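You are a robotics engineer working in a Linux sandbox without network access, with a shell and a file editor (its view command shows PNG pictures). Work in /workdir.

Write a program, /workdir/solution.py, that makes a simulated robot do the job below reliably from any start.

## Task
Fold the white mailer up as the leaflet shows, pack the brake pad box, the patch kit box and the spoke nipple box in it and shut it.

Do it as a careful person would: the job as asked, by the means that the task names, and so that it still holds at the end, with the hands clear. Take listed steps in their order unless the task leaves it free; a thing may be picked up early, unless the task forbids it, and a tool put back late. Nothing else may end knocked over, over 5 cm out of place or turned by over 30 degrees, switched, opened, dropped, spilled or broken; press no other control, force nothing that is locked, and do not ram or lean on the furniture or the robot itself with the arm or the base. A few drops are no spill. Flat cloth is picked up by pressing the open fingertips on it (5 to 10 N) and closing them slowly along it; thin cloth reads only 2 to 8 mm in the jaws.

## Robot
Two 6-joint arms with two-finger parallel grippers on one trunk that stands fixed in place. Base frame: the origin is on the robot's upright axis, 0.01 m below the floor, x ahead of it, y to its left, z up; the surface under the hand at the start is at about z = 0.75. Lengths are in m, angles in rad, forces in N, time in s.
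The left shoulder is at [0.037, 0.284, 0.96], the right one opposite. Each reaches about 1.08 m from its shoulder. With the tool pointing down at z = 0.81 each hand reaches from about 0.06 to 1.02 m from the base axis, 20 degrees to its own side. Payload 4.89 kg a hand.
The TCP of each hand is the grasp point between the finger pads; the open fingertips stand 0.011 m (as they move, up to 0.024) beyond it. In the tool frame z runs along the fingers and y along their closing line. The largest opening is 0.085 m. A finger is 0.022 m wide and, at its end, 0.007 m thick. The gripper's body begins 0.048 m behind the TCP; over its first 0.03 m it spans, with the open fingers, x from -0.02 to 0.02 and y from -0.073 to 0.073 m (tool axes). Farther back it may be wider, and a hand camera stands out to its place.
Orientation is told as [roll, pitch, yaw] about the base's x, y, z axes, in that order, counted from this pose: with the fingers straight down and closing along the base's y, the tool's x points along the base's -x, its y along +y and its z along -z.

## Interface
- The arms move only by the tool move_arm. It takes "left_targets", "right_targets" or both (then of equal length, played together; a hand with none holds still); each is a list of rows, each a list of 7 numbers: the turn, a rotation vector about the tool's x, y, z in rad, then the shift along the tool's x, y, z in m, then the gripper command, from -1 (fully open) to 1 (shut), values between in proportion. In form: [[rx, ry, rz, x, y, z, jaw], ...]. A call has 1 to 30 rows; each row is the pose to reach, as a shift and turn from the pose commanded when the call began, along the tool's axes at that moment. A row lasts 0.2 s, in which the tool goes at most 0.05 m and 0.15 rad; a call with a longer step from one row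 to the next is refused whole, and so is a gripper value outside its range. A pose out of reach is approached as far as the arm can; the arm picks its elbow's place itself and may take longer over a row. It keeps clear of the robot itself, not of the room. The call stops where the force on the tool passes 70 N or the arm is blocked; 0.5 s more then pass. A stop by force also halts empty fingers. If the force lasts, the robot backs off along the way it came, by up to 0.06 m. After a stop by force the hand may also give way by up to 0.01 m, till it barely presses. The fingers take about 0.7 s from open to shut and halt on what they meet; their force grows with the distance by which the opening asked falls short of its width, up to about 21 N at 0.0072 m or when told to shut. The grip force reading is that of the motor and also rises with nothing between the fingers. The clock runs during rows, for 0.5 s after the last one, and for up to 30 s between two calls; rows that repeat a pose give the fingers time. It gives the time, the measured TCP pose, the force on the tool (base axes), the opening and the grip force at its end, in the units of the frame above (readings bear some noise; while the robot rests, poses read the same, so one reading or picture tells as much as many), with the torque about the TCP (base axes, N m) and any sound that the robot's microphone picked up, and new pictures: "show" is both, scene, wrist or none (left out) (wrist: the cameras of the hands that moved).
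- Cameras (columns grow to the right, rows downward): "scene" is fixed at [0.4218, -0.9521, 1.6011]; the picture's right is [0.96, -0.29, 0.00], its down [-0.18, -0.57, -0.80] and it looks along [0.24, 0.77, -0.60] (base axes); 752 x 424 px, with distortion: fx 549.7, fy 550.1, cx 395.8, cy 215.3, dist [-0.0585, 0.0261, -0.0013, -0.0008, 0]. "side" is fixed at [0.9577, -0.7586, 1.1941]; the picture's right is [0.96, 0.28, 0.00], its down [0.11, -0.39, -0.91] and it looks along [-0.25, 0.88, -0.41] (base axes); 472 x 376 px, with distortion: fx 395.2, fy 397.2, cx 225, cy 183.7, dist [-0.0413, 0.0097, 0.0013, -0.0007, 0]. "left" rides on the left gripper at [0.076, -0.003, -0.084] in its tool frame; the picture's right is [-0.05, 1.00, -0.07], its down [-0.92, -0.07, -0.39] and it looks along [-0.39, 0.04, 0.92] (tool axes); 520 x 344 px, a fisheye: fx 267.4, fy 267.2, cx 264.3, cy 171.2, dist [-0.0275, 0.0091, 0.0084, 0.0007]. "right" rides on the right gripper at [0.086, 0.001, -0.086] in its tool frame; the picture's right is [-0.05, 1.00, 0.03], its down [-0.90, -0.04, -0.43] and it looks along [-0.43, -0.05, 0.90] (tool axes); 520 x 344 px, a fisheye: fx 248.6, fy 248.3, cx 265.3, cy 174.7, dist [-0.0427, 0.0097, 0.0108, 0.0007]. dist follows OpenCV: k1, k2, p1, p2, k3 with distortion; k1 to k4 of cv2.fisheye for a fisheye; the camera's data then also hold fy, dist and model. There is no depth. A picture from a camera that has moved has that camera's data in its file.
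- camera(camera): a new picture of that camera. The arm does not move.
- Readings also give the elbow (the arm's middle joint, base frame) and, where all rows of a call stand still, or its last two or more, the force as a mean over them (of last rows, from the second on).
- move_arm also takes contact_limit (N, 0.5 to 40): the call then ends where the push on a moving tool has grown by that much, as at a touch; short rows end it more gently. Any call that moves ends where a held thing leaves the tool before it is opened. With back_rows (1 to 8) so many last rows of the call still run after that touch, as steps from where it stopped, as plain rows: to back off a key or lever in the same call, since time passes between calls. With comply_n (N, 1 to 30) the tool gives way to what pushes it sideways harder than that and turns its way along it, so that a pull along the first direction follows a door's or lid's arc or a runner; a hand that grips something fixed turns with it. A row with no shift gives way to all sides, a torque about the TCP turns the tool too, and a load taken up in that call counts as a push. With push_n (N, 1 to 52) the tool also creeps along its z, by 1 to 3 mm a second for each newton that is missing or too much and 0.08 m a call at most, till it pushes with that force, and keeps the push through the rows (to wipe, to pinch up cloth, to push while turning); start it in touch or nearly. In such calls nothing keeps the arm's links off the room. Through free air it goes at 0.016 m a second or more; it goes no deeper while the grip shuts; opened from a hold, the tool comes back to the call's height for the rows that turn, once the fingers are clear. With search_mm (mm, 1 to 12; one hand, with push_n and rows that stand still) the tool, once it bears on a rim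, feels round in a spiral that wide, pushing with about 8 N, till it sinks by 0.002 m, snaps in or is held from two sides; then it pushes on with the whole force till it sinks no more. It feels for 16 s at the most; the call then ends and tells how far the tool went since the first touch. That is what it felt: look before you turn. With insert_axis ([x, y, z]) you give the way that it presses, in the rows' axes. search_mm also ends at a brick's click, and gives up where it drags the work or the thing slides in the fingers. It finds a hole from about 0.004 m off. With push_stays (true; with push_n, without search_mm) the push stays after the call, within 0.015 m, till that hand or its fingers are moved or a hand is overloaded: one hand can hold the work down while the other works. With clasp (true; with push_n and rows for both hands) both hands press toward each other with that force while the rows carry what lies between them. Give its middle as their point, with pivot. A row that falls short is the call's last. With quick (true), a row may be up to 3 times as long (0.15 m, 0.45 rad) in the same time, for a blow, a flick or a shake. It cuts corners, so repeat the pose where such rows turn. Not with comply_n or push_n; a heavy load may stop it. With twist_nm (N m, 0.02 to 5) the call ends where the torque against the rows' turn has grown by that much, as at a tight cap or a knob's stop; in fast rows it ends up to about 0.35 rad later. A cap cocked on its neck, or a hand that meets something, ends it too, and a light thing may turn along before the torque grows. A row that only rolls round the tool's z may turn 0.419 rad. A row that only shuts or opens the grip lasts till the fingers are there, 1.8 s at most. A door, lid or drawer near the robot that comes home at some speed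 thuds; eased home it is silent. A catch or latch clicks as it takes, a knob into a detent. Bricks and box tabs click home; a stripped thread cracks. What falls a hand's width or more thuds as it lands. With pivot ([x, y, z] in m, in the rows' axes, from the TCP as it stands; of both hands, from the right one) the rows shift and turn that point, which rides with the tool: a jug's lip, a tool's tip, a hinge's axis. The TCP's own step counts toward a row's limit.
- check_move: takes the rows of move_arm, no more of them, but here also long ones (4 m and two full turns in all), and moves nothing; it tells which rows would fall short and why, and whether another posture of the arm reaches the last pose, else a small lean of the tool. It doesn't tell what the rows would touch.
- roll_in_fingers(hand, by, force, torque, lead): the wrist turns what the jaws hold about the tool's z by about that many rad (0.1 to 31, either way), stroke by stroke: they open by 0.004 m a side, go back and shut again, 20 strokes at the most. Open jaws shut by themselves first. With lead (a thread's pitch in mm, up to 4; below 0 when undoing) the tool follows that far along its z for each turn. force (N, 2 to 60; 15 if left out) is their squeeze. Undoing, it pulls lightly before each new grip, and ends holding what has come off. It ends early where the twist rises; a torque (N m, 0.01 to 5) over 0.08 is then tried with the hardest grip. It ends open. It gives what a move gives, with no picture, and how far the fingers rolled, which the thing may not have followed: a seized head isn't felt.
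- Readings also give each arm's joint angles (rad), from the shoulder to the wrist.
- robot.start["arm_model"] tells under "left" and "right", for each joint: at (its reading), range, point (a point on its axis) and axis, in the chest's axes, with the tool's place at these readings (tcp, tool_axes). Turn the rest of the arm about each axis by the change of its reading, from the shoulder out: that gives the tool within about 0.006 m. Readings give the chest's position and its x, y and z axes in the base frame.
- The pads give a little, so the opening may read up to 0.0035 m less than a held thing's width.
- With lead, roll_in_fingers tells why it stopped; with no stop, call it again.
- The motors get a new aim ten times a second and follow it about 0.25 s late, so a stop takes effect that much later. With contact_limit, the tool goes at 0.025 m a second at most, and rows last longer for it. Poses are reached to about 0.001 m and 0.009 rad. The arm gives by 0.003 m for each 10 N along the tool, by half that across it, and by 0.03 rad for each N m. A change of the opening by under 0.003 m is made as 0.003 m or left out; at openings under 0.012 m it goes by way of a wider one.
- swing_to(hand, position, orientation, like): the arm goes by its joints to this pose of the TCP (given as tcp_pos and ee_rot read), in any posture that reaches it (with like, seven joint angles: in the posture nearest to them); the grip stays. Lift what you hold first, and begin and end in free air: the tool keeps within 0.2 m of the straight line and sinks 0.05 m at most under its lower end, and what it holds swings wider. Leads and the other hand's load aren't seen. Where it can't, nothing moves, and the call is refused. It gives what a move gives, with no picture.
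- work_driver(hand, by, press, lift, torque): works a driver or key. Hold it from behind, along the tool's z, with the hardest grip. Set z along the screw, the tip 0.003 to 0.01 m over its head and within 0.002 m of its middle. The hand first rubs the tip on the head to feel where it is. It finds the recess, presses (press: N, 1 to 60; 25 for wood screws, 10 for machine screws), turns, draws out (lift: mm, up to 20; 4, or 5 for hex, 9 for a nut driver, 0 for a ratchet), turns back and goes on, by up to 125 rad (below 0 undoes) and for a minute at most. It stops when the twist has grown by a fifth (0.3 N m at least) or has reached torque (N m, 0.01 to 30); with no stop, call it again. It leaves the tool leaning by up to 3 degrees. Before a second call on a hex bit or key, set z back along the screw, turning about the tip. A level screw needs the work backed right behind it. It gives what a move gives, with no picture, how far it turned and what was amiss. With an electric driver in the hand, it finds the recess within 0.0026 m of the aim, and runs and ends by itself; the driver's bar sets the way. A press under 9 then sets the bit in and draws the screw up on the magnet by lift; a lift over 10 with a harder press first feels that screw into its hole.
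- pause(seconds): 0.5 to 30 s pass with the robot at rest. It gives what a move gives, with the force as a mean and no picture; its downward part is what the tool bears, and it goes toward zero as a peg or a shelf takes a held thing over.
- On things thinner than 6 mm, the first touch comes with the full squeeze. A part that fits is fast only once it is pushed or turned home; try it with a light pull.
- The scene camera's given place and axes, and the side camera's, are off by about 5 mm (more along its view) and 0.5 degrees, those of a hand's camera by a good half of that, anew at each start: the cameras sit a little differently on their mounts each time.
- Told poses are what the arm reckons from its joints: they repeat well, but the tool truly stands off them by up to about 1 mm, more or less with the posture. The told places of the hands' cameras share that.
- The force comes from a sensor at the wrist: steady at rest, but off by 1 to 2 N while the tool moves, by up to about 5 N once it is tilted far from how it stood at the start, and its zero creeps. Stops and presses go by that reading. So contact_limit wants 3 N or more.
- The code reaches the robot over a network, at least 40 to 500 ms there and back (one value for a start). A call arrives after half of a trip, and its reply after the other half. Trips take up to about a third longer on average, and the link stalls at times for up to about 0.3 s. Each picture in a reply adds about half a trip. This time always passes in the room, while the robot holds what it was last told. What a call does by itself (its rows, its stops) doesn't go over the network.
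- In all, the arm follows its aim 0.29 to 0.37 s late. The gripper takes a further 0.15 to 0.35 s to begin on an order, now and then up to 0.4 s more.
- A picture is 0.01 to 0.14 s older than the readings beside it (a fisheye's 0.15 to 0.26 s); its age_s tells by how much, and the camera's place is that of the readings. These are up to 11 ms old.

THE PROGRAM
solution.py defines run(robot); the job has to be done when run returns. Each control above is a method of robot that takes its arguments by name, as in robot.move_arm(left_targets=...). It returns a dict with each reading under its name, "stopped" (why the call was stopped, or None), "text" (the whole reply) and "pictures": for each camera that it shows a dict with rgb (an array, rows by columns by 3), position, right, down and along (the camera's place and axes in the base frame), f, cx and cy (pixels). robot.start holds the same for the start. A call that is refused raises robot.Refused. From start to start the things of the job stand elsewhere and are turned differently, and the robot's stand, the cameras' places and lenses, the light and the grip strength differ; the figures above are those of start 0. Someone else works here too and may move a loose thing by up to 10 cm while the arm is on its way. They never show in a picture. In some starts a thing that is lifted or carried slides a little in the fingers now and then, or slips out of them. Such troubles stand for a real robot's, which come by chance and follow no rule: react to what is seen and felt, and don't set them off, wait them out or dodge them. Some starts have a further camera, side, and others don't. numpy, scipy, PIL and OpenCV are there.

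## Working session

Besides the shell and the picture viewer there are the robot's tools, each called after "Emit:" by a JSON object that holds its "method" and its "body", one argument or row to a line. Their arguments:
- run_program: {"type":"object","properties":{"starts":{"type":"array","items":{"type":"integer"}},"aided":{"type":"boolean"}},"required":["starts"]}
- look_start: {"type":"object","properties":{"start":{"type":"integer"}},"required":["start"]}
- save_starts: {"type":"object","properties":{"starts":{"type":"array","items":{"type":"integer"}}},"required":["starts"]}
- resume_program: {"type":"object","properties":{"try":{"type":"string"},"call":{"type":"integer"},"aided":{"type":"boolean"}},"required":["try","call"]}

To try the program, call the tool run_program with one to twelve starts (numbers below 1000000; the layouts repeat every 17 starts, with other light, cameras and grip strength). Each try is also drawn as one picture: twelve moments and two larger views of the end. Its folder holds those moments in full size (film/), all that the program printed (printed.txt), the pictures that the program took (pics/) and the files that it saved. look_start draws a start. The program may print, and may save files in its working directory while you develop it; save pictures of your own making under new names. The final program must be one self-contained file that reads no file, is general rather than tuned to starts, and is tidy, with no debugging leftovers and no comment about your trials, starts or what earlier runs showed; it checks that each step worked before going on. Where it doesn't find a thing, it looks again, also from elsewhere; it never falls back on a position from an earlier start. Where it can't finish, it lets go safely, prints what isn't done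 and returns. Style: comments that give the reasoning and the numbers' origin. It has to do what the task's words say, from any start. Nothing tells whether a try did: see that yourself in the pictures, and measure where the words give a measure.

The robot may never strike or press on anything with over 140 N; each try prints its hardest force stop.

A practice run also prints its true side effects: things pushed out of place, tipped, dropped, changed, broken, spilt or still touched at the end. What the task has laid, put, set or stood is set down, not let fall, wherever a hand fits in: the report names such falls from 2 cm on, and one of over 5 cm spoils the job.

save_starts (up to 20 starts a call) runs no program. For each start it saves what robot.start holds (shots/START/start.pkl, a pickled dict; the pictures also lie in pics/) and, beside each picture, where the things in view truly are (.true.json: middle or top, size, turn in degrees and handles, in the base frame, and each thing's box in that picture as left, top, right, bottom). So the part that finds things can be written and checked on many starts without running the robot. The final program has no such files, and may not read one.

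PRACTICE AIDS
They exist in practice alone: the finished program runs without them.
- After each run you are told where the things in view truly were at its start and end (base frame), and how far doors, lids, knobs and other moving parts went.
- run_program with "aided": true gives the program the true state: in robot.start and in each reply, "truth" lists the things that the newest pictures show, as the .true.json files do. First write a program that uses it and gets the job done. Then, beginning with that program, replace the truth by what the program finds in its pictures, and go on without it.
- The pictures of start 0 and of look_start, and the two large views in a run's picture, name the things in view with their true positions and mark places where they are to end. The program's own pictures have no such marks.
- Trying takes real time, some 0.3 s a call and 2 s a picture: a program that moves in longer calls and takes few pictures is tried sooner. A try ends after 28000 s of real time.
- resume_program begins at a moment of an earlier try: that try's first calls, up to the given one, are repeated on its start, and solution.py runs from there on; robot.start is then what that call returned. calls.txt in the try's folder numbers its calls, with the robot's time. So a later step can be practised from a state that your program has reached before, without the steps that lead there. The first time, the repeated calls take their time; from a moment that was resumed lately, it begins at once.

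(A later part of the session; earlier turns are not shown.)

```bash
cd /workdir && cat src/b_view.py; cat harness.py
```

```text
# ---------------------------------------------------------------- seeing

class View:
    """One picture of a hand's fisheye camera, prepared for matching edges."""

    BINS = 12                   # directions of edges, 15 degrees apart

    def __init__(self, picture, hand, mount, blocks):
        self.picture, self.hand, self.mount = picture, hand, mount
        self.rgb = np.ascontiguousarray(picture["rgb"][..., :3], np.uint8)
        # Logarithms make contrast independent of exposure. Hue counts for more than
        # brightness, since wood grain and shadows change only the latter.
        r, g, b = np.log(self.rgb.astype(np.float32) + 20).transpose(2, 0, 1)
        self.tones = np.dstack([(r + g + b) / 3, 1.5 * (r - g), 1.5 * ((r + g) / 2 - b)])
        covered = (cv2.blur(self.rgb.max(2), (5, 5)) < 8).astype(np.uint8)   # beyond the lens
        for block in blocks:
            ahead = block[(block - self.eye()[0]) @ self.eye()[1][:, 2] > 5]
            if len(ahead):
                outline = cv2.convexHull(self.project(ahead).astype(np.int32))
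                cv2.fillConvexPoly(covered, outline, 1)
        covered[[0, -1]] = covered[:, [0, -1]] = 1
        self.clear = cv2.dilate(covered, np.ones((7, 7), np.uint8)) == 0
        self.maps = {}

    def eye(self, mount=None):
        """The camera's place and axes, corrected by its mount's shift and turn."""
        mount = self.mount if mount is None else mount
        axes = np.array([self.picture[k] for k in ("right", "down", "along")], float).T
        place = 1000 * np.array(self.picture["position"]) + axes @ mount[:3]
        return place, axes @ about(mount[3:], 1)

    def project(self, points, mount=None):
        place, axes = self.eye(mount)
        local, p = (points - place) @ axes, self.picture
        radius = np.hypot(local[..., 0], local[..., 1]) + 1e-9
        angle = np.arctan2(radius, local[..., 2])
        scale = angle * np.polyval([*p["dist"][3::-1], 1], np.minimum(angle, 1.5) ** 2) / radius
        return local[..., :2] * scale[..., None] * (p["f"], p["fy"]) + (p["cx"], p["cy"])

    def ground(self, pixel, height):
        """Where a pixel's ray meets a level plane, and how many mm a pixel spans there."""
        p, (place, axes) = self.picture, self.eye()
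        way = (np.asarray(pixel) - (p["cx"], p["cy"])) / (p["f"], p["fy"])
        angle = radius = np.hypot(*way) + 1e-9
        for _ in range(5):
            angle = radius / np.polyval([*p["dist"][3::-1], 1], angle ** 2)
        ray = axes @ vec(*way * np.sin(angle) / radius, np.cos(angle))
        distance = (height - place[2]) / min(ray[2], -0.01)
        return place + distance * ray, distance / p["f"]

    def cell(self, pixels):
        rows, columns = self.clear.shape
        return (np.clip(np.rint(pixels[..., 1]), 0, rows - 1).astype(int),
                np.clip(np.rint(pixels[..., 0]), 0, columns - 1).astype(int))

    def unhidden(self, parts, points):
        """Which of the parts' edge points should show."""
        place, free = self.eye()[0], telling(parts)
        for slab, axes, origin in parts.values():
            inverse = np.linalg.inv(axes)
            free[free] = ~slab.hides(inverse @ (place - origin), (points[free] - origin) @ inverse.T)
        return free

    def edge_map(self, slack):
        """For each direction and pixel: how surely such an edge runs within slack pixels."""
        if slack in self.maps:
            return self.maps[slack]
        layers = []
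        if slack == 0:
            u, v = np.meshgrid(*[np.arange(-7, 8)] * 2)
            for angle in np.arange(self.BINS) * 180 / self.BINS:
                along, across = u * cos(angle) + v * sin(angle), v * cos(angle) - u * sin(angle)
                kernel = across * np.exp(-across ** 2 / 2 - along ** 2 / 18)
                slope = cv2.filter2D(self.tones, -1, kernel / (kernel * across).sum())
                layers.append(np.sqrt((slope ** 2).sum(2)))
            strongest = np.max(layers, axis=0)
            # An edge counts as far as it stands out from the noise and from its surroundings.
            level = 0.006 + np.median(strongest[self.clear]) + cv2.blur(strongest, (11, 11))
            layers = [(g / (strongest + 1e-9)) ** 2 * g ** 3 / (g ** 3 + level ** 3) for g in layers]
        else:
            disc = cv2.getStructuringElement(cv2.MORPH_ELLIPSE, (2 * slack + 1,) * 2)
            for layer in self.edge_map(0):
                near = cv2.GaussianBlur(cv2.dilate(layer, disc), (0, 0), slack / 2)
                layers.append(near - cv2.blur(near, (41, 41)) - 0.1)   # less what chance gives
        self.maps[slack] = np.array(layers, np.float32) * self.clear
        return self.maps[slack]

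    def support(self, points, seconds, slack):
        """For each point of an edge: above 0 if the picture shows it, below if not."""
        pixels = self.project(points)
        way = self.project(seconds) - pixels
        bins = np.rint(np.arctan2(way[..., 1], way[..., 0]) / np.pi * self.BINS).astype(int)
        return self.edge_map(slack)[(bins % self.BINS, *self.cell(pixels))]

    def crossings(self, pixels, normals, reach):
        """The edges that cross each pixel's normal: their offsets and weights."""
        offsets = np.arange(-reach - 2, reach + 3)
        tangents = normals[:, ::-1] * (1, -1)
        profile = 0
        for along in range(-3, 4):
            grid = (pixels + along * tangents)[:, None] + offsets[:, None] * normals[:, None]
            profile += cv2.remap(self.tones, grid.astype(np.float32), None, cv2.INTER_LINEAR,
                                 borderMode=cv2.BORDER_REPLICATE) / 7
        slope = np.linalg.norm(profile[:, 2:] - profile[:, :-2], axis=2) / 2
        before, peak, after = slope[:, :-2], slope[:, 1:-1], slope[:, 2:]
        found = (peak > before) & (peak >= after)
        shift = found * (after - before) / np.maximum(2 * (2 * peak - before - after), 1e-9)
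        level = 0.012 + 0.3 * slope.max(1, keepdims=True)
        return offsets[2:-2] + shift, found * peak ** 3 / (peak ** 3 + level ** 3)


def match(views, parts, slack=1):
    """How well the pictures bear out these parts' edges: the sum and the number of points."""
    points, seconds = edges_of(parts)
    total = count = 0
    for view in views:
        free = view.unhidden(parts, points)
        support = view.support(points[free], seconds[free], slack)
        total, count = total + support.sum(), count + np.count_nonzero(support)
    return total, count


def search(views, shape, state, reach, step, turns, bonus=None):
    """A shape's best place on a grid round its present one, for the given turns about z."""
    shifts = np.array(list(product(span(-reach, reach, step), span(-reach, reach, step), [0])))
    best, slack = (-np.inf,), int(np.ceil(step / 2.5))
    for yaw in state["yaw"] + turns:
        parts = shape({**state, "yaw": yaw})
        points, seconds = edges_of(parts)
        scores = 0
        for view in views:
            chosen = np.flatnonzero(view.unhidden(parts, points))[::len(points) // 400 + 1]
            scores += view.support(points[chosen] + shifts[:, None],
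                                   seconds[chosen] + shifts[:, None], slack).sum(1)
            if bonus:
                scores += bonus(parts, shifts)
        best = max(best, (scores.max(), *shifts[scores.argmax(), :2], yaw))
    return {**state, "x": state["x"] + best[1], "y": state["y"] + best[2], "yaw": best[3]}


def refine(views, shape, state, spreads, widths=(3, 2, 1.3, 1), calibrate=False):
    """Draws a shape's edges onto the nearest ones in the pictures, by least squares.

    spreads: the entries of the state that may change, and by about how much.
    widths: how near, in pixels, an edge has to be to count, round by round.
    calibrate: also correct the cameras' mounts, which are off by about 3 mm and 0.3 degrees.
    """
    prior, state, keys = state, dict(state), list(spreads)
    mounts = {view.hand: view.mount for view in views} if calibrate else {}
    stiffness = np.array([*spreads.values(), *[3, 3, 3, 0.3, 0.3, 0.3] * len(mounts)]) ** -2.0
    for width in widths:
        parts = shape(state)
        points, seconds = edges_of(parts)
        nudged = [edges_of(shape({**state, key: state[key] + 0.1}))[0] for key in keys]
        slopes, offsets, weights = [], [], []
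        for view in views:
            free = view.unhidden(parts, points) & view.clear[view.cell(view.project(points))]
            if not free.any():
                continue
            pixels = view.project(points[free])
            normals = (view.project(seconds[free]) - pixels)[:, ::-1] * (-1, 1)
            normals /= np.linalg.norm(normals, axis=1, keepdims=True) + 1e-9
            moved = [view.project(p[free]) for p in nudged]
            moved += [view.project(points[free], mount + nudge) if hand == view.hand else pixels
                      for hand, mount in mounts.items() for nudge in 0.1 * np.eye(6)]
            slopes.append(((np.array(moved) - pixels) * normals).sum(2).T / 0.1)
            offset, weight = view.crossings(pixels, normals, int(3 * width) + 2)
            offsets.append(offset)
            weights.append(weight)
        if not slopes:
            break
        slopes, offsets, weights = map(np.vstack, (slopes, offsets, weights))
        strayed = np.hstack([[state[key] - prior[key] for key in keys], *mounts.values()])
        change = np.zeros(len(stiffness))
        for _ in range(12):
            pull = weights * np.exp(-0.5 * ((offsets - (slopes @ change)[:, None]) / width) ** 2)
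            total = pull.sum(1) + 1e-9
            aim = (pull * offsets).sum(1) / total
            trust = total / (total + 0.3) / (2 * width) ** 2
            change = np.linalg.solve((slopes.T * trust) @ slopes + np.diag(stiffness),
                                     slopes.T @ (trust * aim) - stiffness * strayed)
        for key, value in zip(keys, change):
            state[key] += value
        for mount, value in zip(mounts.values(), change[len(keys):].reshape(-1, 6)):
            mount += value
    return state


def quality(views, parts):
    """The mean support of the edges in view: about 0.5 for a true fit, under 0.2 for a false one."""
    total, count = match(views, parts)
    return total / (count + 10)


def track_mailer(views, state, ranges):
    """The mailer's state from its expected one, or None if it isn't seen.

    ranges: the folds that were just worked, each with the least and greatest angle to try.
    """
    spreads = {name: 6 if name in ranges else 2 for name in PANELS if name != "floor"}
    spreads.update(x=6, y=6, yaw=3)
    fits = []
    # First where it should be; then as far off as someone may have moved it.
    for reach, step, turn in ((12, 3, 4), (120, 6, 36)):
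        fit = search(views, mailer_parts, state, reach, step, span(-turn, turn, step / 3))
        for _, (name, ends) in product(range(2), ranges.items()):
            fit = max(({**fit, name: angle} for angle in span(*ends, 3)),
                      key=lambda trial: match(views, mailer_parts(trial), 2)[0])
        fit = refine(views, mailer_parts, fit, spreads)
        fits.append((quality(views, mailer_parts(fit)), fit))
        if fits[-1][0] > 0.33:
            break
    grade, fit = max(fits, key=lambda pair: pair[0])
    return fit if grade > 0.22 else None


# For each carton: its hue and the band round it in degrees, the least saturation, and its
# usual length and width. Red has wood and orange cloth for neighbours, so its limits are tight.
CARTONS = {"brake pad box": (355, 24, 0.4, 82, 41),
           "patch kit box": (135, 35, 0.25, 70, 42),
           "spoke nipple box": (220, 35, 0.25, 55, 40)}


def carton_parts(state):
    """A carton lying flat, as its coloured part and the part under its white stripe."""
    axes = about(UP, state["yaw"]) * (state["length"], state["width"], state["height"])
    middle = vec(state["x"], state["y"], state["z"] + state["height"] / 2)
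    return {"colour": (CUBE, axes * (1, 0.66, 1), middle - 0.17 * axes[:, 1]),
            "stripe": (CUBE, axes * (1, 0.34, 1), middle + 0.33 * axes[:, 1])}


def find_carton(view, white, name, level, known=None):
    """A carton's state, or None.

    white: the card's colour; level(point): the height it lies at; known: its last state.
    """
    hue, band, least, length, width = CARTONS[name]
    smooth = cv2.GaussianBlur(view.rgb, (0, 0), 1)
    hsv = cv2.cvtColor((smooth / white).astype(np.float32), cv2.COLOR_RGB2HSV)
    off_hue = np.abs((hsv[..., 0] - hue + 180) % 360 - 180)
    coloured = (off_hue < band) & (hsv[..., 1] > least) & (smooth.max(2) > 20) & view.clear
    top = np.array(list(product(span(-0.4, 0.4, 0.2), (-0.3, 0, 0.3), [0.5])))

    def painted(parts, shifts):
        """How much more of the colour lies where it belongs than on the stripe, 0 to 1."""
        colour, stripe = (coloured[view.cell(view.project(top @ axes.T + origin + shifts[:, None]))]
                          for _, axes, origin in parts.values())
        return colour.mean(1) - stripe.mean(1)

    def stretched(fit, end, by):
        return {**fit, "length": fit["length"] + by, "x": fit["x"] + end * by / 2 * cos(fit["yaw"]),
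                "y": fit["y"] + end * by / 2 * sin(fit["yaw"])}

    blobs = cv2.morphologyEx(coloured.astype(np.uint8), cv2.MORPH_CLOSE, np.ones((5, 5), np.uint8))
    _, _, stats, centres = cv2.connectedComponentsWithStats(blobs)
    # Glare can wash the colour out, so the last known place is tried whatever its colour.
    seeds = [search([view], carton_parts, known, 6, 2, span(-4, 4, 2))] if known else []
    for blob in 1 + np.argsort(-stats[1:, cv2.CC_STAT_AREA])[:4]:
        point, scale = view.ground(centres[blob], level(None) + 16)
        if scale < 3 and 150 < stats[blob, cv2.CC_STAT_AREA] * scale ** 2 < 6000:
            seed = dict(known or dict(length=length, width=width),
                        x=point[0], y=point[1], z=level(point), yaw=0, height=16)
            seeds.append(search([view], carton_parts, seed, 36, 3, np.arange(0, 360, 6),
                                lambda parts, shifts: 40 * painted(parts, shifts)))
    fits, spreads = [(0.4, None)], dict(x=5, y=5, yaw=5, length=5, width=2.5, height=1)
    for seed in seeds:
        fit = refine([view], carton_parts, {**seed, "height": 16}, spreads)
        # An end's upper and lower edges are easily taken for each other, so try along the way.
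        for end in (1, -1):
            fit = max((stretched({**fit, "height": 16}, end, by) for by in span(-10, 10, 1)),
                      key=lambda trial: match([view], carton_parts(trial))[0])
        fit = refine([view], carton_parts, fit, spreads, widths=(1.3, 1))
        parts = carton_parts(fit)
        grade = quality([view], parts)
        if grade > 0.27 and abs(fit["length"] / length - 1) < 0.15 and abs(fit["width"] / width - 1) < 0.15:
            fits.append((grade + 0.3 * painted(parts, np.zeros((1, 3)))[0], fit))
    return max(fits, key=lambda pair: pair[0])[1]



# ======== development harness
import pickle,builtins,sys,time as _time
np.set_printoptions(precision=1,suppress=True,linewidth=200)
_log=open('log.txt','w')
def log(*a): builtins.print(*a,file=_log,flush=True)
LONG={'front':'front wall','back':'back wall','lid':'lid','flap':'tuck flap'}
for _h in SIDE.values(): LONG.update({_h+' front ear':_h+' front ear',_h+' back ear':_h+' back ear',_h+' wing':_h+' lid wing',_h+' outer':_h+' outer wall',_h+' top':_h+' wall top',_h+' inner':_h+' inner wall'})
def sh(k): return {'front':'F','back':'B','lid':'Lid','flap':'T'}.get(k) or ''.join(w[0] for w in k.split()[:-1])+k.split()[-1][0].upper()
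FLAT={**{k:0. for k in PANELS},'x':550.,'y':0.,'z':741.,'yaw':0.}
#TRUESTATE
class Spy:
    def __init__(o,r): o.r=r; o.start=r.start; o.Refused=r.Refused; o.n=OFFSET; o.T={}; o.old={}; o.pics=[]; o.states={}; o.upd(r.start)
    def upd(o,r):
        o.seen=[t['name'] for t in r.get('truth') or []]; o.T.update({t['name']:t for t in r.get('truth') or []})
    def __getattr__(o,k):
        def f(**kw):
            j=o.job; o.states[o.n]=pickle.dumps((j.mailer,j.mounts,j.whites,j.cartons,j.arms.aims))
            r=getattr(o.r,k)(**kw); o.n+=1
            if k!='check_move': o.upd(r)
            return r
        return f
    def changes(o):
        a=o.job.arms; d={sh(k):round(o.T['white mailer '+v]['now']) for k,v in LONG.items() if 'white mailer '+v in o.seen}
        out=[f'{k}={v}' for k,v in d.items() if abs(o.old.get(k,0)-v)>1]; o.old.update({k:v for k,v in d.items() if abs(o.old.get(k,0)-v)>1})
        for k in('white mailer',*CARTONS):
            if k in o.seen:
                t=o.T[k]; v=vec(*np.array(t['centre'])*1000,t['yaw'],t['tilt'])
                if k in o.old and np.abs(v-o.old[k]).max()>1.5: out.append(f"{k[:5]}={np.round(a.frame.T@(v[:3]-a.origin)).astype(int)}{(v[3]-o.job.mailer['yaw']+90*(k!='white mailer'))%180-90:.0f}/{v[4]:.0f}"); o.old[k]=v
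                o.old.setdefault(k,v)
        return ' '.join(out)
def where():
    f=sys._getframe(2)
    while f.f_code.co_name in('go','feel','grip','press','_move','look','spot','view','_look'): f=f.f_back
    return f'{f.f_code.co_name}:{f.f_lineno}'
_m=Arms.move
def _move(a,s,*p,**k):
    r=_m(a,s,*p,**k)
    log(f"[{SPY.n}|{a.reading['time']:.0f}] {where()} {SIDE[s][0]}{a.tip(s)} F{a.force(s)} g{a.gap(s):.1f}/{a.reading[SIDE[s]+'_grip_force']:.0f}",SPY.changes(),a.reading.get('heard') or '',('TOUCH' if 'changed by as much' in a.reading['text'] else 'STOP '+a.reading['text'][a.reading['text'].find('stopped'):].split('\n')[0][:130]) if r else '')
    return r
Arms.move=_move
_v=Bench.view
def _view(j,s):
    v=_v(j,s); v.index=len(SPY.pics); SPY.pics.append(dict(n=SPY.n,tag=where(),hand=s,pic=v.picture,blocks=j.arms.blocks(s),truth=dict(SPY.T),seen=SPY.seen,mount=j.mounts[s],white=j.whites.get(s),mailer=dict(j.mailer))); return v
Bench.view=_view
_t=track_mailer
def track_mailer(views,state,ranges,*more):
    t0=_time.time(); fit=_t(views,state,ranges,*more); SPY.pics[-1].update(prior=state,ranges=ranges,fit=fit,views=[v.index for v in views])
    msg=f"  LOOK {SPY.n} {where()} {_time.time()-t0:.0f}s "+(f"q{quality(views,mailer_parts(fit)):.2f} "+' '.join(f'{sh(k)}={fit[k]:.0f}' for k in ranges)+f" d{vec(*[fit[k]-state[k] for k in('x','y','yaw')])}" if fit else 'NONE')
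    if SPY.seen:
        tr=truestate(SPY.T,state['z'],fit or state,SPY.seen); SPY.pics[-1]['true']=tr
        if fit: msg+=f" ERR{vec(*[fit[k]-tr[k] for k in('x','y','yaw')])} "+' '.join(f'{sh(k)}:{fit[k]:.0f}/{tr[k]:.0f}' for k in LONG if abs(fit[k]-tr[k])>2.5)
        if USE_TRUTH and (not fit or np.hypot(fit['x']-tr['x'],fit['y']-tr['y'])>4 or abs(fit['yaw']-tr['yaw'])>2 or any(abs(fit[k]-tr[k])>10 for k in ranges)): fit=tr; msg+=' VISIONFAIL'
    log(msg); return fit
_c=find_carton
def find_carton(view,white,name,level,*more):
    fit=_c(view,white,name,level,*more); K=('x','y','yaw','length','width'); j=SPY.job
    msg=f"  SPOT {SPY.n} {name[:5]} "+(f"{vec(*j.local(fit),fit['length'],fit['width'])}" if fit else 'NONE')
    if name in SPY.seen:
        t=SPY.T[name]; c=np.array(t['centre'])*1000; tr=dict(x=c[0],y=c[1],z=level(c),yaw=t['yaw'],length=t['size'][0]*1000,width=t['size'][1]*1000,height=16)
        if fit: e=vec(*[fit[k]-tr[k] for k in K]); e[2]=(e[2]+90)%180-90; msg+=f' ERR{e}'
        else: msg+=f' true {vec(*j.local(tr))}'
        if fit and np.abs(e).max()>5: msg+=' VISIONOFF'
    elif fit: msg+=' NOTSEEN'
    log(msg); return fit
_J=Job.__init__
def _init(j,r):
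    _J(j,r); r.job=j
    if RESUME:
        m,j.mounts,j.whites,j.cartons,j.arms.aims=pickle.loads(RESUME); j.adopt(m)
Job.__init__=_init
_run=run
def run(robot):
    global SPY
    SPY=Spy(robot)
    try: main(SPY)
    finally: pickle.dump(SPY.pics,open('pics.pkl','wb')); pickle.dump(SPY.states,open('states.pkl','wb'))
def main(robot): _run(robot)
```

```bash
cd /workdir && diff old/src_ctx6/d_job.py src/d_job.py; cat ed.py lg
```

```text
410,416c410,425
<         first = self.mailer[f"{SIDE[s]} outer"] - 6
<         arms.go(s, [backed(raising(first), 110), raising(first)], within=3)
<         arms.move(s, [raising(a) for a in span(first, 90, 5)])
<         arms.move(s, [tipping(a) for a in span(0, 90, 7.5)])
<         # The jaws sink astride the wall, the outer finger beside it, and close on the way.
<         sinking = [(vec(-3, s * (94.5 - 0.4 * g), z), tool(s), g)
<                    for z, g in ((60, 52), (35, 50), (25, 46), (18, 38), (15, 30))]
---
>         def cradling(angle):            # the outer finger just under the outer wall's top
>             return vec(-3, s * (56 + 65 * cos(angle)), 65 * sin(angle) - 3), tool(s), 78
> 
>         def astride(z, gap, lean=0):    # the upper end of the outer pad lies against the wall
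>             return vec(-3, s * (95 + 35 * sin(lean) - gap / 2), z), tool(s, out=-lean), gap
> 
>         outer, top, inner = (self.mailer[name] for name in self.side_angles(s, 0, 0, 0))
>         if top + inner < 45:
>             path = [raising(a) for a in span(outer - 6, 90, 5)] + [tipping(a) for a in span(0, 90, 7.5)]
>         else:                           # bent over already, so it fits between the jaws
>             path = [cradling(a) for a in span(outer - 8, 90, 5)]
>         arms.go(s, [backed(path[0], 110), path[0]], within=3)
>         arms.move(s, path, hold=2)
>         # The jaws sink astride the wall and close on the way. They lean inward, so that the
>         # inner finger lifts the wall as it comes: its tabs would jam on the floor otherwise.
>         sinking = [astride(*p) for p in ((60, 52, 6), (35, 50, 7), (25, 46, 7), (18, 38, 7), (15, 32, 7))]
418,419c427
<             arms.move(s, [(vec(-3, s * (95 - g / 2), 19.5 - 0.15 * g), tool(s), g)
<                           for g in span(28, 10, 1.5)], hold=2)
---
>             arms.move(s, [astride(19.5 - 0.14 * g, g, min(7, 0.6 * (g - 10))) for g in span(31, 10, 1.5)], hold=2)
422c430,433
<         arms.grip(s, 30 if rolled else gap)
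---
>         if rolled:
>             arms.grip(s, 30)
>         else:                           # out the way it came, or the wall's edge catches on a pad
>             arms.move(s, [pose for pose in sinking[::-1] if pose[0][2] > arms.tip(s)[2] - 6], step=4)
499c510
<         """Closes on a carton with 3 to 7 N, since these cartons may cave in from 10 N on.
---
>         """Closes on a carton with 2 to 5 N, which carries its weight of 1 N several times over.
501,502c512,513
<         The force grows by 3 to 6 N per mm. That takes steps finer than the jaws make, so
<         each goes by way of a wider opening.
---
>         Jaws that are asked for 1 mm less than its width drive on hard enough to crush it.
>         So they creep up on it, by way of a wider opening since they make no step under 3 mm.
504,505c515
<         gap = width + 1
<         while gap > width - 5:
---
>         for gap in span(width + 2.25, width - 3.5, 0.25):
507,508c517
<             force = self.arms.reading[SIDE[s] + "_grip_force"]
<             if force >= 3.3:
---
>             if self.arms.reading[SIDE[s] + "_grip_force"] >= 2.2:
510d518
<             gap -= (6.5 - force) / 6
686,687c694,696
<         arms.move(s, [astride(38, gap)], step=4, hold=1)
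<         arms.go(s, [backed(astride(38, gap), 90)], step=10, within=40)
---
>         # The jaws open wider than the wing is long, or it wedges between them like a barb.
>         arms.move(s, [astride(38, 72)], step=4, hold=1)
>         arms.go(s, [backed(arms.pose(s), 90)], step=10, within=40)
def sub(f,a,b):
    f={'a':'src/a_geom.py','b':'src/b_view.py','c':'src/c_arms.py','d':'src/d_job.py','h':'harness.py'}.get(f,f)
    s=open(f).read(); assert s.count(a)==1,(f,a,s.count(a)); open(f,'w').write(s.replace(a,b))
#!/bin/sh
# lg run_start from [to] : log lines between call numbers, compacted
awk -v a=${2:-0} -v b=${3:-9999} 'match($0,/^\[[0-9]+/){n=substr($0,2,RLENGTH-1)+0} n>=a&&n<=b' runs/$1/log.txt | grep -v -E "^\[[0-9|]+\] (park|withdraw)[^=]*$" | sed 's/  */ /g; s/\[ /[/g; s/|[0-9]*\]/]/; s/STOP the force on the tool changed by as much/TOUCH/' | cut -c1-${W:-200}
```

```bash
cd /workdir && ./lg 036_start9 160 200 | head -60; echo; ./lg 044_start9 0 | head -70
```

```text
[161] push:981 l[84.8 110.1 138.4] F[-0.2 -0.2 0.8] g85.2/0 
[162] push:982 l[5.8 110. 139.8] F[1.1 0.1 1.7] g85.2/0 B=91 Lid=4 
[163] push:983 l[52.2 109.9 139.9] F[-0.7 -0.3 0.2] g85.2/0 B=88 Lid=-4 
[164] push:984 l[51.7 109.9 199.3] F[-0.2 -0.3 0.3] g85.2/0 
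 LOOK 166 push:986 0s q0.39 B=88 Lid=-6 d[-0. 0.1 -0. ] ERR[-0.5 0.1 -0.5] lI:-3/1 rT:6/3
[167] roll_side:1005 l[-4.1 244.9 57.2] F[-0.1 -0.3 0.8] g52.4/0 lO=37 
[168] roll_side:1006 l[-2.7 127.5 120.8] F[0.3 0.6 0.5] g52.4/0 lbE=89 lO=88 lT=6 lI=4 
[169] roll_side:1007 l[-2.2 74.9 74.1] F[-0.2 -0.5 2.6] g52.4/0 lO=90 lT=74 lI=12 
[170] roll_side:1011 l[-1.9 81.8 16.2] F[0.5 -3. 3.3] g30.0/2 lfE=92 lT=99 lI=60 
[171] roll_side:1012 l[-2.2 86.9 19.6] F[-1.6 -8.1 1.6] g21.6/50 lfE=89 lT=85 lI=82 white=[0 3 5]1/1 
[172] roll_side:1014 l[-2.2 87.6 19.2] F[-1.7 -6.1 3.2] g20.4/56 lT=82 lI=86 
[173] roll_side:1016 l[-1.7 90.4 18.4] F[0. 0. 1.] g52.0/0 white=[1 0 3]1/1 
[174] roll_side:1017 l[-1.9 90.2 88.2] F[0.2 0. 0.2] g52.0/0 
[175] park:642 l[-42.5 199.4 190.7] F[-0.3 0.3 2.5] g85.2/0 lbE=86 lI=49 
 LOOK 176 roll:1041 1s q0.36 lO=51 lT=54 lI=49 B=86 Lid=-5 d[0.1 -1. 0.3] ERR[-0.4 -0.9 -0.2] lfE:96/89 rT:6/3
[177] roll_side:1005 l[-4.1 226.7 79.8] F[-0.4 -0.2 0.6] g52.4/0 B=86 lO=51 lT=56 
[178] roll_side:1006 l[-2.4 128. 120.3] F[-0.6 -0.1 0.6] g52.4/0 
[179] roll_side:1007 l[-1.4 74.6 72.7] F[-0.3 -0.3 1.3] g52.8/0 lT=59 
[180] roll_side:1011 l[-2.3 74.8 65.5] F[-1.3 0.8 5.4] g50.8/1 lbE=89 lO=49 lT=69 TOUCH
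[181] roll_side:1016 l[-2. 74.6 65.6] F[-3.5 1.7 5.2] g50.8/1 
[182] roll_side:1017 l[-1.8 75.2 133.9] F[0. -0.3 0.8] g50.4/0 lT=56 
[183] park:642 l[-41.4 198.9 189.9] F[-0.1 0.6 2.6] g85.2/0 lbE=86 
 LOOK 184 roll:1041 1s q0.36 lO=49 lT=52 lI=52 B=86 Lid=-4 d[-0.4 0.3 0.1] ERR[-0.6 -0.3 -0.2] lfE:96/89 rT:6/3
[185] roll_side:1005 l[-3.6 229. 78. ] F[0. 0. 0.9] g52.0/0 
[186] roll_side:1006 l[-2.9 127.6 120.4] F[-0. 0.2 0.9] g52.0/0 
[187] roll_side:1007 l[-2.7 74.1 72.9] F[-0.4 0.6 1.3] g52.4/0 lT=58 
[188] roll_side:1011 l[-2.6 74.8 64.9] F[-1.1 0.9 4.9] g52.4/1 lO=45 lT=69 TOUCH
[189] roll_side:1016 l[-2.6 73.4 65.2] F[-1.2 1.1 5.2] g52.4/1 lbE=88 
[190] roll_side:1017 l[-3.1 74.5 134.2] F[-0.2 -0.2 0.3] g52.4/0 lT=56 
[191] park:642 l[-41.1 199.8 189.6] F[-0.1 0.2 2.9] g85.2/0 lbE=86 
 LOOK 192 roll:1041 1s q0.36 lO=47 lT=50 lI=54 B=86 Lid=-3 d[0.1 0.7 -0.1] ERR[-0.5 0.3 -0.2] lfE:96/89 lI:54/49 rO:41/39 rT:6/3
[193] roll_side:1005 l[-3.4 233. 74.4] F[-0.1 -0.2 1.5] g52.0/0 lO=47 
[194] roll_side:1006 l[-3.2 128. 120.2] F[-0.2 0.2 0.3] g52.0/0 
[195] roll_side:1007 l[-2.2 74.6 73.2] F[-0. 0.5 1.4] g52.0/0 lT=59 lI=51 
[196] roll_side:1011 l[-2.3 74.5 64.5] F[-1.5 0.2 4.2] g52.4/1 lO=42 lT=71 TOUCH
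[197] roll_side:1016 l[-2.3 73.9 64.7] F[-0.9 0.6 5.3] g52.4/2 lbE=88 
[198] roll_side:1017 l[-2.6 74.9 133.2] F[0. 0. 0.7] g52.0/0 lT=56 lI=49 
[199] park:642 l[-41.5 199. 190.3] F[0.1 -0.1 2.8] g85.2/0 lbE=86 
 LOOK 200 roll:1041 1s q0.37 lO=44 lT=49 lI=55 B=85 Lid=-3 d[-0.4 0.1 -0.1] ERR[-0.9 0.4 -0.3] lfE:96/89 lI:55/49 rO:41/39 rT:6/3

[167] roll_side:1015 l[-4.1 245. 57.2] F[0. -0.4 1. ] g52.4/0 F=89 B=87 Lid=-4 lfE=94 lO=37 lT=3 rfE=91 rbE=87 rO=39 rT=3 
[168] roll_side:1016 l[-2.9 74.6 74. ] F[0.6 0.2 2.3] g52.4/0 lbE=90 lO=90 lT=74 lI=12 
[169] roll_side:1020 l[-2.3 78.5 27.7] F[0.3 -0.4 -0.3] g40.0/1 lfE=92 lT=99 lI=48 TOUCH
[170] roll_side:1027 l[-3. 72.8 60.1] F[-0.1 -0.2 -0.6] g52.0/1 lO=87 lT=78 lI=32 
[171] roll_side:1028 l[-3.4 71.9 130.3] F[-0.1 -0.6 -0.5] g52.0/0 lbE=86 lT=55 lI=23 
[172] park:642 l[-42.4 199.6 190.6] F[0. -0.2 2.7] g85.2/0 B=85 
 LOOK 173 roll:1052 1s q0.33 lO=51 lT=35 lI=44 B=85 Lid=-5 d[-0.1 -0.8 0.1] ERR[-0.7 0.1 -0.3] lfE:96/91 lI:44/23 rO:41/38 rT:6/3 VISIONFAIL
[174] roll_side:1015 l[-4.2 104.5 41.2] F[0.4 0.4 1.3] g78.4/0 lO=46 lT=62 lI=25 
[175] roll_side:1016 l[-2.5 56.1 62.3] F[-0.4 1.5 1.5] g78.4/1 lbE=90 lO=90 lT=55 lI=23 
[176] roll_side:1020 l[-2.6 74. 56.6] F[-0.7 0.5 1. ] g63.2/56 lbE=88 lO=82 lT=11 lI=85 TOUCH
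[177] roll_side:1027 l[-3. 71.1 60.7] F[1.4 1. -2.9] g63.2/57 lO=84 lT=7 white=[0 1 5]0/1 
[178] roll_side:1028 l[-3.8 70.5 132. ] F[-3. -1.3 -29.8] g63.2/56 F=92 lO=65 lT=2 white=[3 11 40]0/22 
[179] park:642 l[-40.3 198.4 194.2] F[0.1 0.3 2.5] g85.2/0 F=88 lO=40 lT=21 lI=37 white=[3 17 31]1/18 
 LOOK 180 roll:1052 2s NONE VISIONFAIL
[181] roll_side:1015 l[-1.2 106.5 42.4] F[-3.2 -10.3 30.4] g77.2/0 lbE=83 lO=52 lT=43 lI=76 rO=37 white=[-2 -4 3]0/0 
[182] roll_side:1015 l[-0.8 109.9 36. ] F[-0.7 -12. 39.9] g75.1/0 lO=50 lT=49 lI=70 
[183] roll_side:1015 l[-1.4 111.5 32.6] F[3.6 -11.2 43. ] g74.4/0 lO=48 lT=52 lI=67 
[184] roll_side:1016 l[-7.3 61.5 44.3] F[1.3 2.2 6.6] g79.6/0 F=90 B=91 lfE=94 lbE=148 lO=81 lT=43 white=[-4 -9 3]-1/0 
[185] roll_side:1020 l[-4.4 83.1 14. ] F[1.1 -1.8 0.6] g32.0/0 B=88 lfE=89 lbE=89 lO=89 lT=79 lI=89 white=[-3 -7 4]-1/1 
[186] roll_side:1021 l[-5. 87.4 15.7] F[-1.1 -8.1 -0.7] g10.4/4 lT=69 lI=111 white=[-3 -3 6]0/1 
[187] roll_side:1022 l[-5.2 87.3 15.7] F[-0.8 -10. 0.7] g9.2/62 lT=71 
[188] roll_side:1025 l[-4.2 89.9 16.6] F[0. 0. 0.4] g29.6/0 lI=108 white=[-3 -8 4]-1/1 
[189] roll_side:1028 l[-3.9 89.8 86.4] F[-0.5 0.3 0.6] g29.6/0 Lid=-6 
[190] seat_side:1034 l[-2.9 86.6 80.3] F[0.1 0.1 1.1] g0.0/50 
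[191] seat_side:1035 l[-3.6 87.1 68.2] F[-6.5 0.5 24.1] g0.0/50 lT=80 lI=99 click, click 
[192] seat_side:1036 l[-3.2 86.9 108.8] F[0.1 -0. 0.6] g0.0/50 
 LOOK 194 roll:1052 1s q0.36 lO=90 lT=87 lI=87 B=87 Lid=-5 d[-2.8 -9.7 -1.5] ERR[-0.3 -1.9 -0.5] lT:87/80 lI:87/99 VISIONFAIL
[195] let_go:766 r[-57.6 -22.1 38.4] F[-0.8 -0.7 1.9] g34.8/0 white=[0 0 2]0/0 
[196] let_go:768 r[-58.1 -47.5 88.1] F[-0.4 -0. 1.4] g34.8/0 
 LOOK 198 main:1483 0s q0.38 d[-0.6 -0.3 0.1] ERR[-0.5 -0.5 -0.1] 
[199] hold_front:754 l[-57.9 74. 112.4] F[0.3 1.5 4.1] g40.0/0 
[200] hold_front:755 l[-57.1 21.7 37.8] F[-0.1 1.3 4.3] g40.0/0 
[201] hold_front:756 l[-57.2 21.9 37.6] F[0.4 1.1 4.5] g2.9/57 
[202] hold_front:758 l[-55.9 22.4 38.5] F[-0.2 0.7 3.3] g2.9/57 
 LOOK 204 main:1483 1s q0.41 F=86 B=88 Lid=-7 d[0.9 1.4 0.3] ERR[0.2 0.2 0.1] F:86/90 lbE:86/90
[205] roll_side:1015 r[-3.9 -246.4 55.5] F[0.3 0.2 0.5] g52.4/0 
[206] roll_side:1016 r[-3. -74.4 72.9] F[-0.4 -0.3 1.9] g52.4/0 rbE=90 rO=90 rT=74 rI=12 
[207] roll_side:1020 r[-2.8 -77.8 29.4] F[1.7 -2.8 -0.1] g40.0/2 rT=99 rI=46 white=[0 1 3]-0/0 TOUCH
[208] roll_side:1027 r[-2.8 -72.1 60.1] F[0.1 -0.5 -0.7] g50.8/0 rO=88 rT=78 rI=31 
[209] roll_side:1028 r[-3.3 -72.2 130.3] F[0.4 0.4 -0.3] g50.8/0 rT=55 rI=22 
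 LOOK 211 roll:1052 2s q0.33 rO=51 rT=36 rI=42 B=87 Lid=-5 d[-1. -0.4 -0. ] ERR[-0.8 -0.8 0.2] F:87/90 lbE:86/90 rI:42/22 VISIONFAIL
[212] roll_side:1015 r[-3.5 -103.2 41.9] F[0.3 0.3 0.3] g78.4/0 rbE=87 rO=46 rT=62 rI=24 
[213] roll_side:1016 r[-2.7 -56.1 61.8] F[-0.5 -1.9 0.3] g78.4/1 rbE=90 rO=90 rT=55 rI=22 
[214] roll_side:1020 r[-2.9 -73.5 56.7] F[0.2 -1.5 2.2] g63.2/57 rO=82 rT=12 rI=83 TOUCH
[215] roll_side:1027 r[-2.9 -71.9 61.3] F[1.8 -0.4 -3.8] g63.2/57 rT=8 white=[0 -1 5]0/1 
[216] roll_side:1028 r[-3.3 -71.5 131.9] F[0.8 1.8 -31.2] g63.2/56 rbE=87 rO=64 rT=4 white=[3 -10 40]-1/22 
[217] park:642 r[-37.5 -199.1 195.3] F[-0.4 -0.3 1.4] g85.2/0 rT=22 rI=37 white=[4 -14 34]-1/18 
 LOOK 218 roll:1052 2s NONE VISIONFAIL
[219] roll_side:1015 r[-2.9 -104.2 44.8] F[1.1 -5.6 8.3] g79.6/5 F=88 rO=33 rT=80 rI=44 white=[0 -7 22]-1/12 
[220] roll_side:1016 r[-2.2 -57.1 62.6] F[4. -9.1 6.8] g79.2/11 rbE=89 rO=80 rT=25 rI=51 white=[0 -4 21]-1/11 
[221] roll_side:1020 r[-2.8 -80.6 26.2] F[-1.3 -5.3 12.8] g75.7/25 rO=73 rT=13 rI=82 white=[-1 8 3]0/1 
[222] roll_side:1021 r[-3.2 -88.7 26.3] F[1.7 -1.8 2.5] g75.7/22 F=90 rbE=87 rO=58 rI=91 white=[-3 9 5]0/2 
[223] roll_side:1022 r[-4.1 -89.5 25.8] F[1. -3.7 0.5] g75.1/33 rT=10 rI=93 
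[224] roll_side:1027 r[-3.9 -70.6 57.9] F[-0.8 -0.3 -14.8] g71.2/29 rbE=89 rO=81 rT=-3 rI=76 white=[-1 2 17]0/7 
[225] roll_side:1028 r[-1.1 -69.5 148.2] F[0.7 -0.6 -1.1] g50.8/0 rbE=87 rO=66 rT=12 rI=44 white=[2 -8 41]-1/23 
[226] roll_side:1028 r[-2.8 -73.4 128. ] F[1.2 -1.1 17.4] g52.0/7 F=88 rO=64 rT=67 rI=5 white=[0 -11 32]-3/19 
[227] park:642 r[-39.1 -201.1 181.1] F[-0.3 0.1 1.3] g85.2/0 rO=40 rT=12 rI=22 white=[3 -8 38]-1/22 
 LOOK 228 roll:1052 2s NONE VISIONFAIL
[229] roll_side:1015 r[-3.3 -242.3 61.9] F[0.1 0.2 1.1] g52.0/0 
[230] roll_side:1016 r[-3.1 -74.8 78.7] F[-2.6 -2.8 12.7] g55.3/8 rbE=89 rO=89 rT=91 rI=40 white=[0 -9 33]0/19 
[231] roll_side:1020 r[-1.6 -81.2 25.8] F[1.5 -0.4 20.1] g48.4/37 F=83 rT=74 rI=97 white=[-1 3 13]0/7 
[232] roll_side:1021 r[-2.4 -84.6 26.8] F[-0.1 17.9 12.1] g45.6/27 rT=72 rI=109 white=[-1 -3 16]-1/6 
[233] roll_side:1022 r[-2.4 -84.5 26.8] F[-1.2 18.3 13.1] g46.8/38 
[234] roll_side:1027 r[-3.2 -72.8 60.4] F[0.3 -0.4 -0.7] g51.6/0 F=86 rT=74 rI=105 white=[1 3 24]1/4 
[235] roll_side:1028 r[-3.7 -73.1 130.3] F[0.4 0.3 -0.4] g51.6/0 
 LOOK 237 roll:1052 2s NONE VISIONFAIL
```

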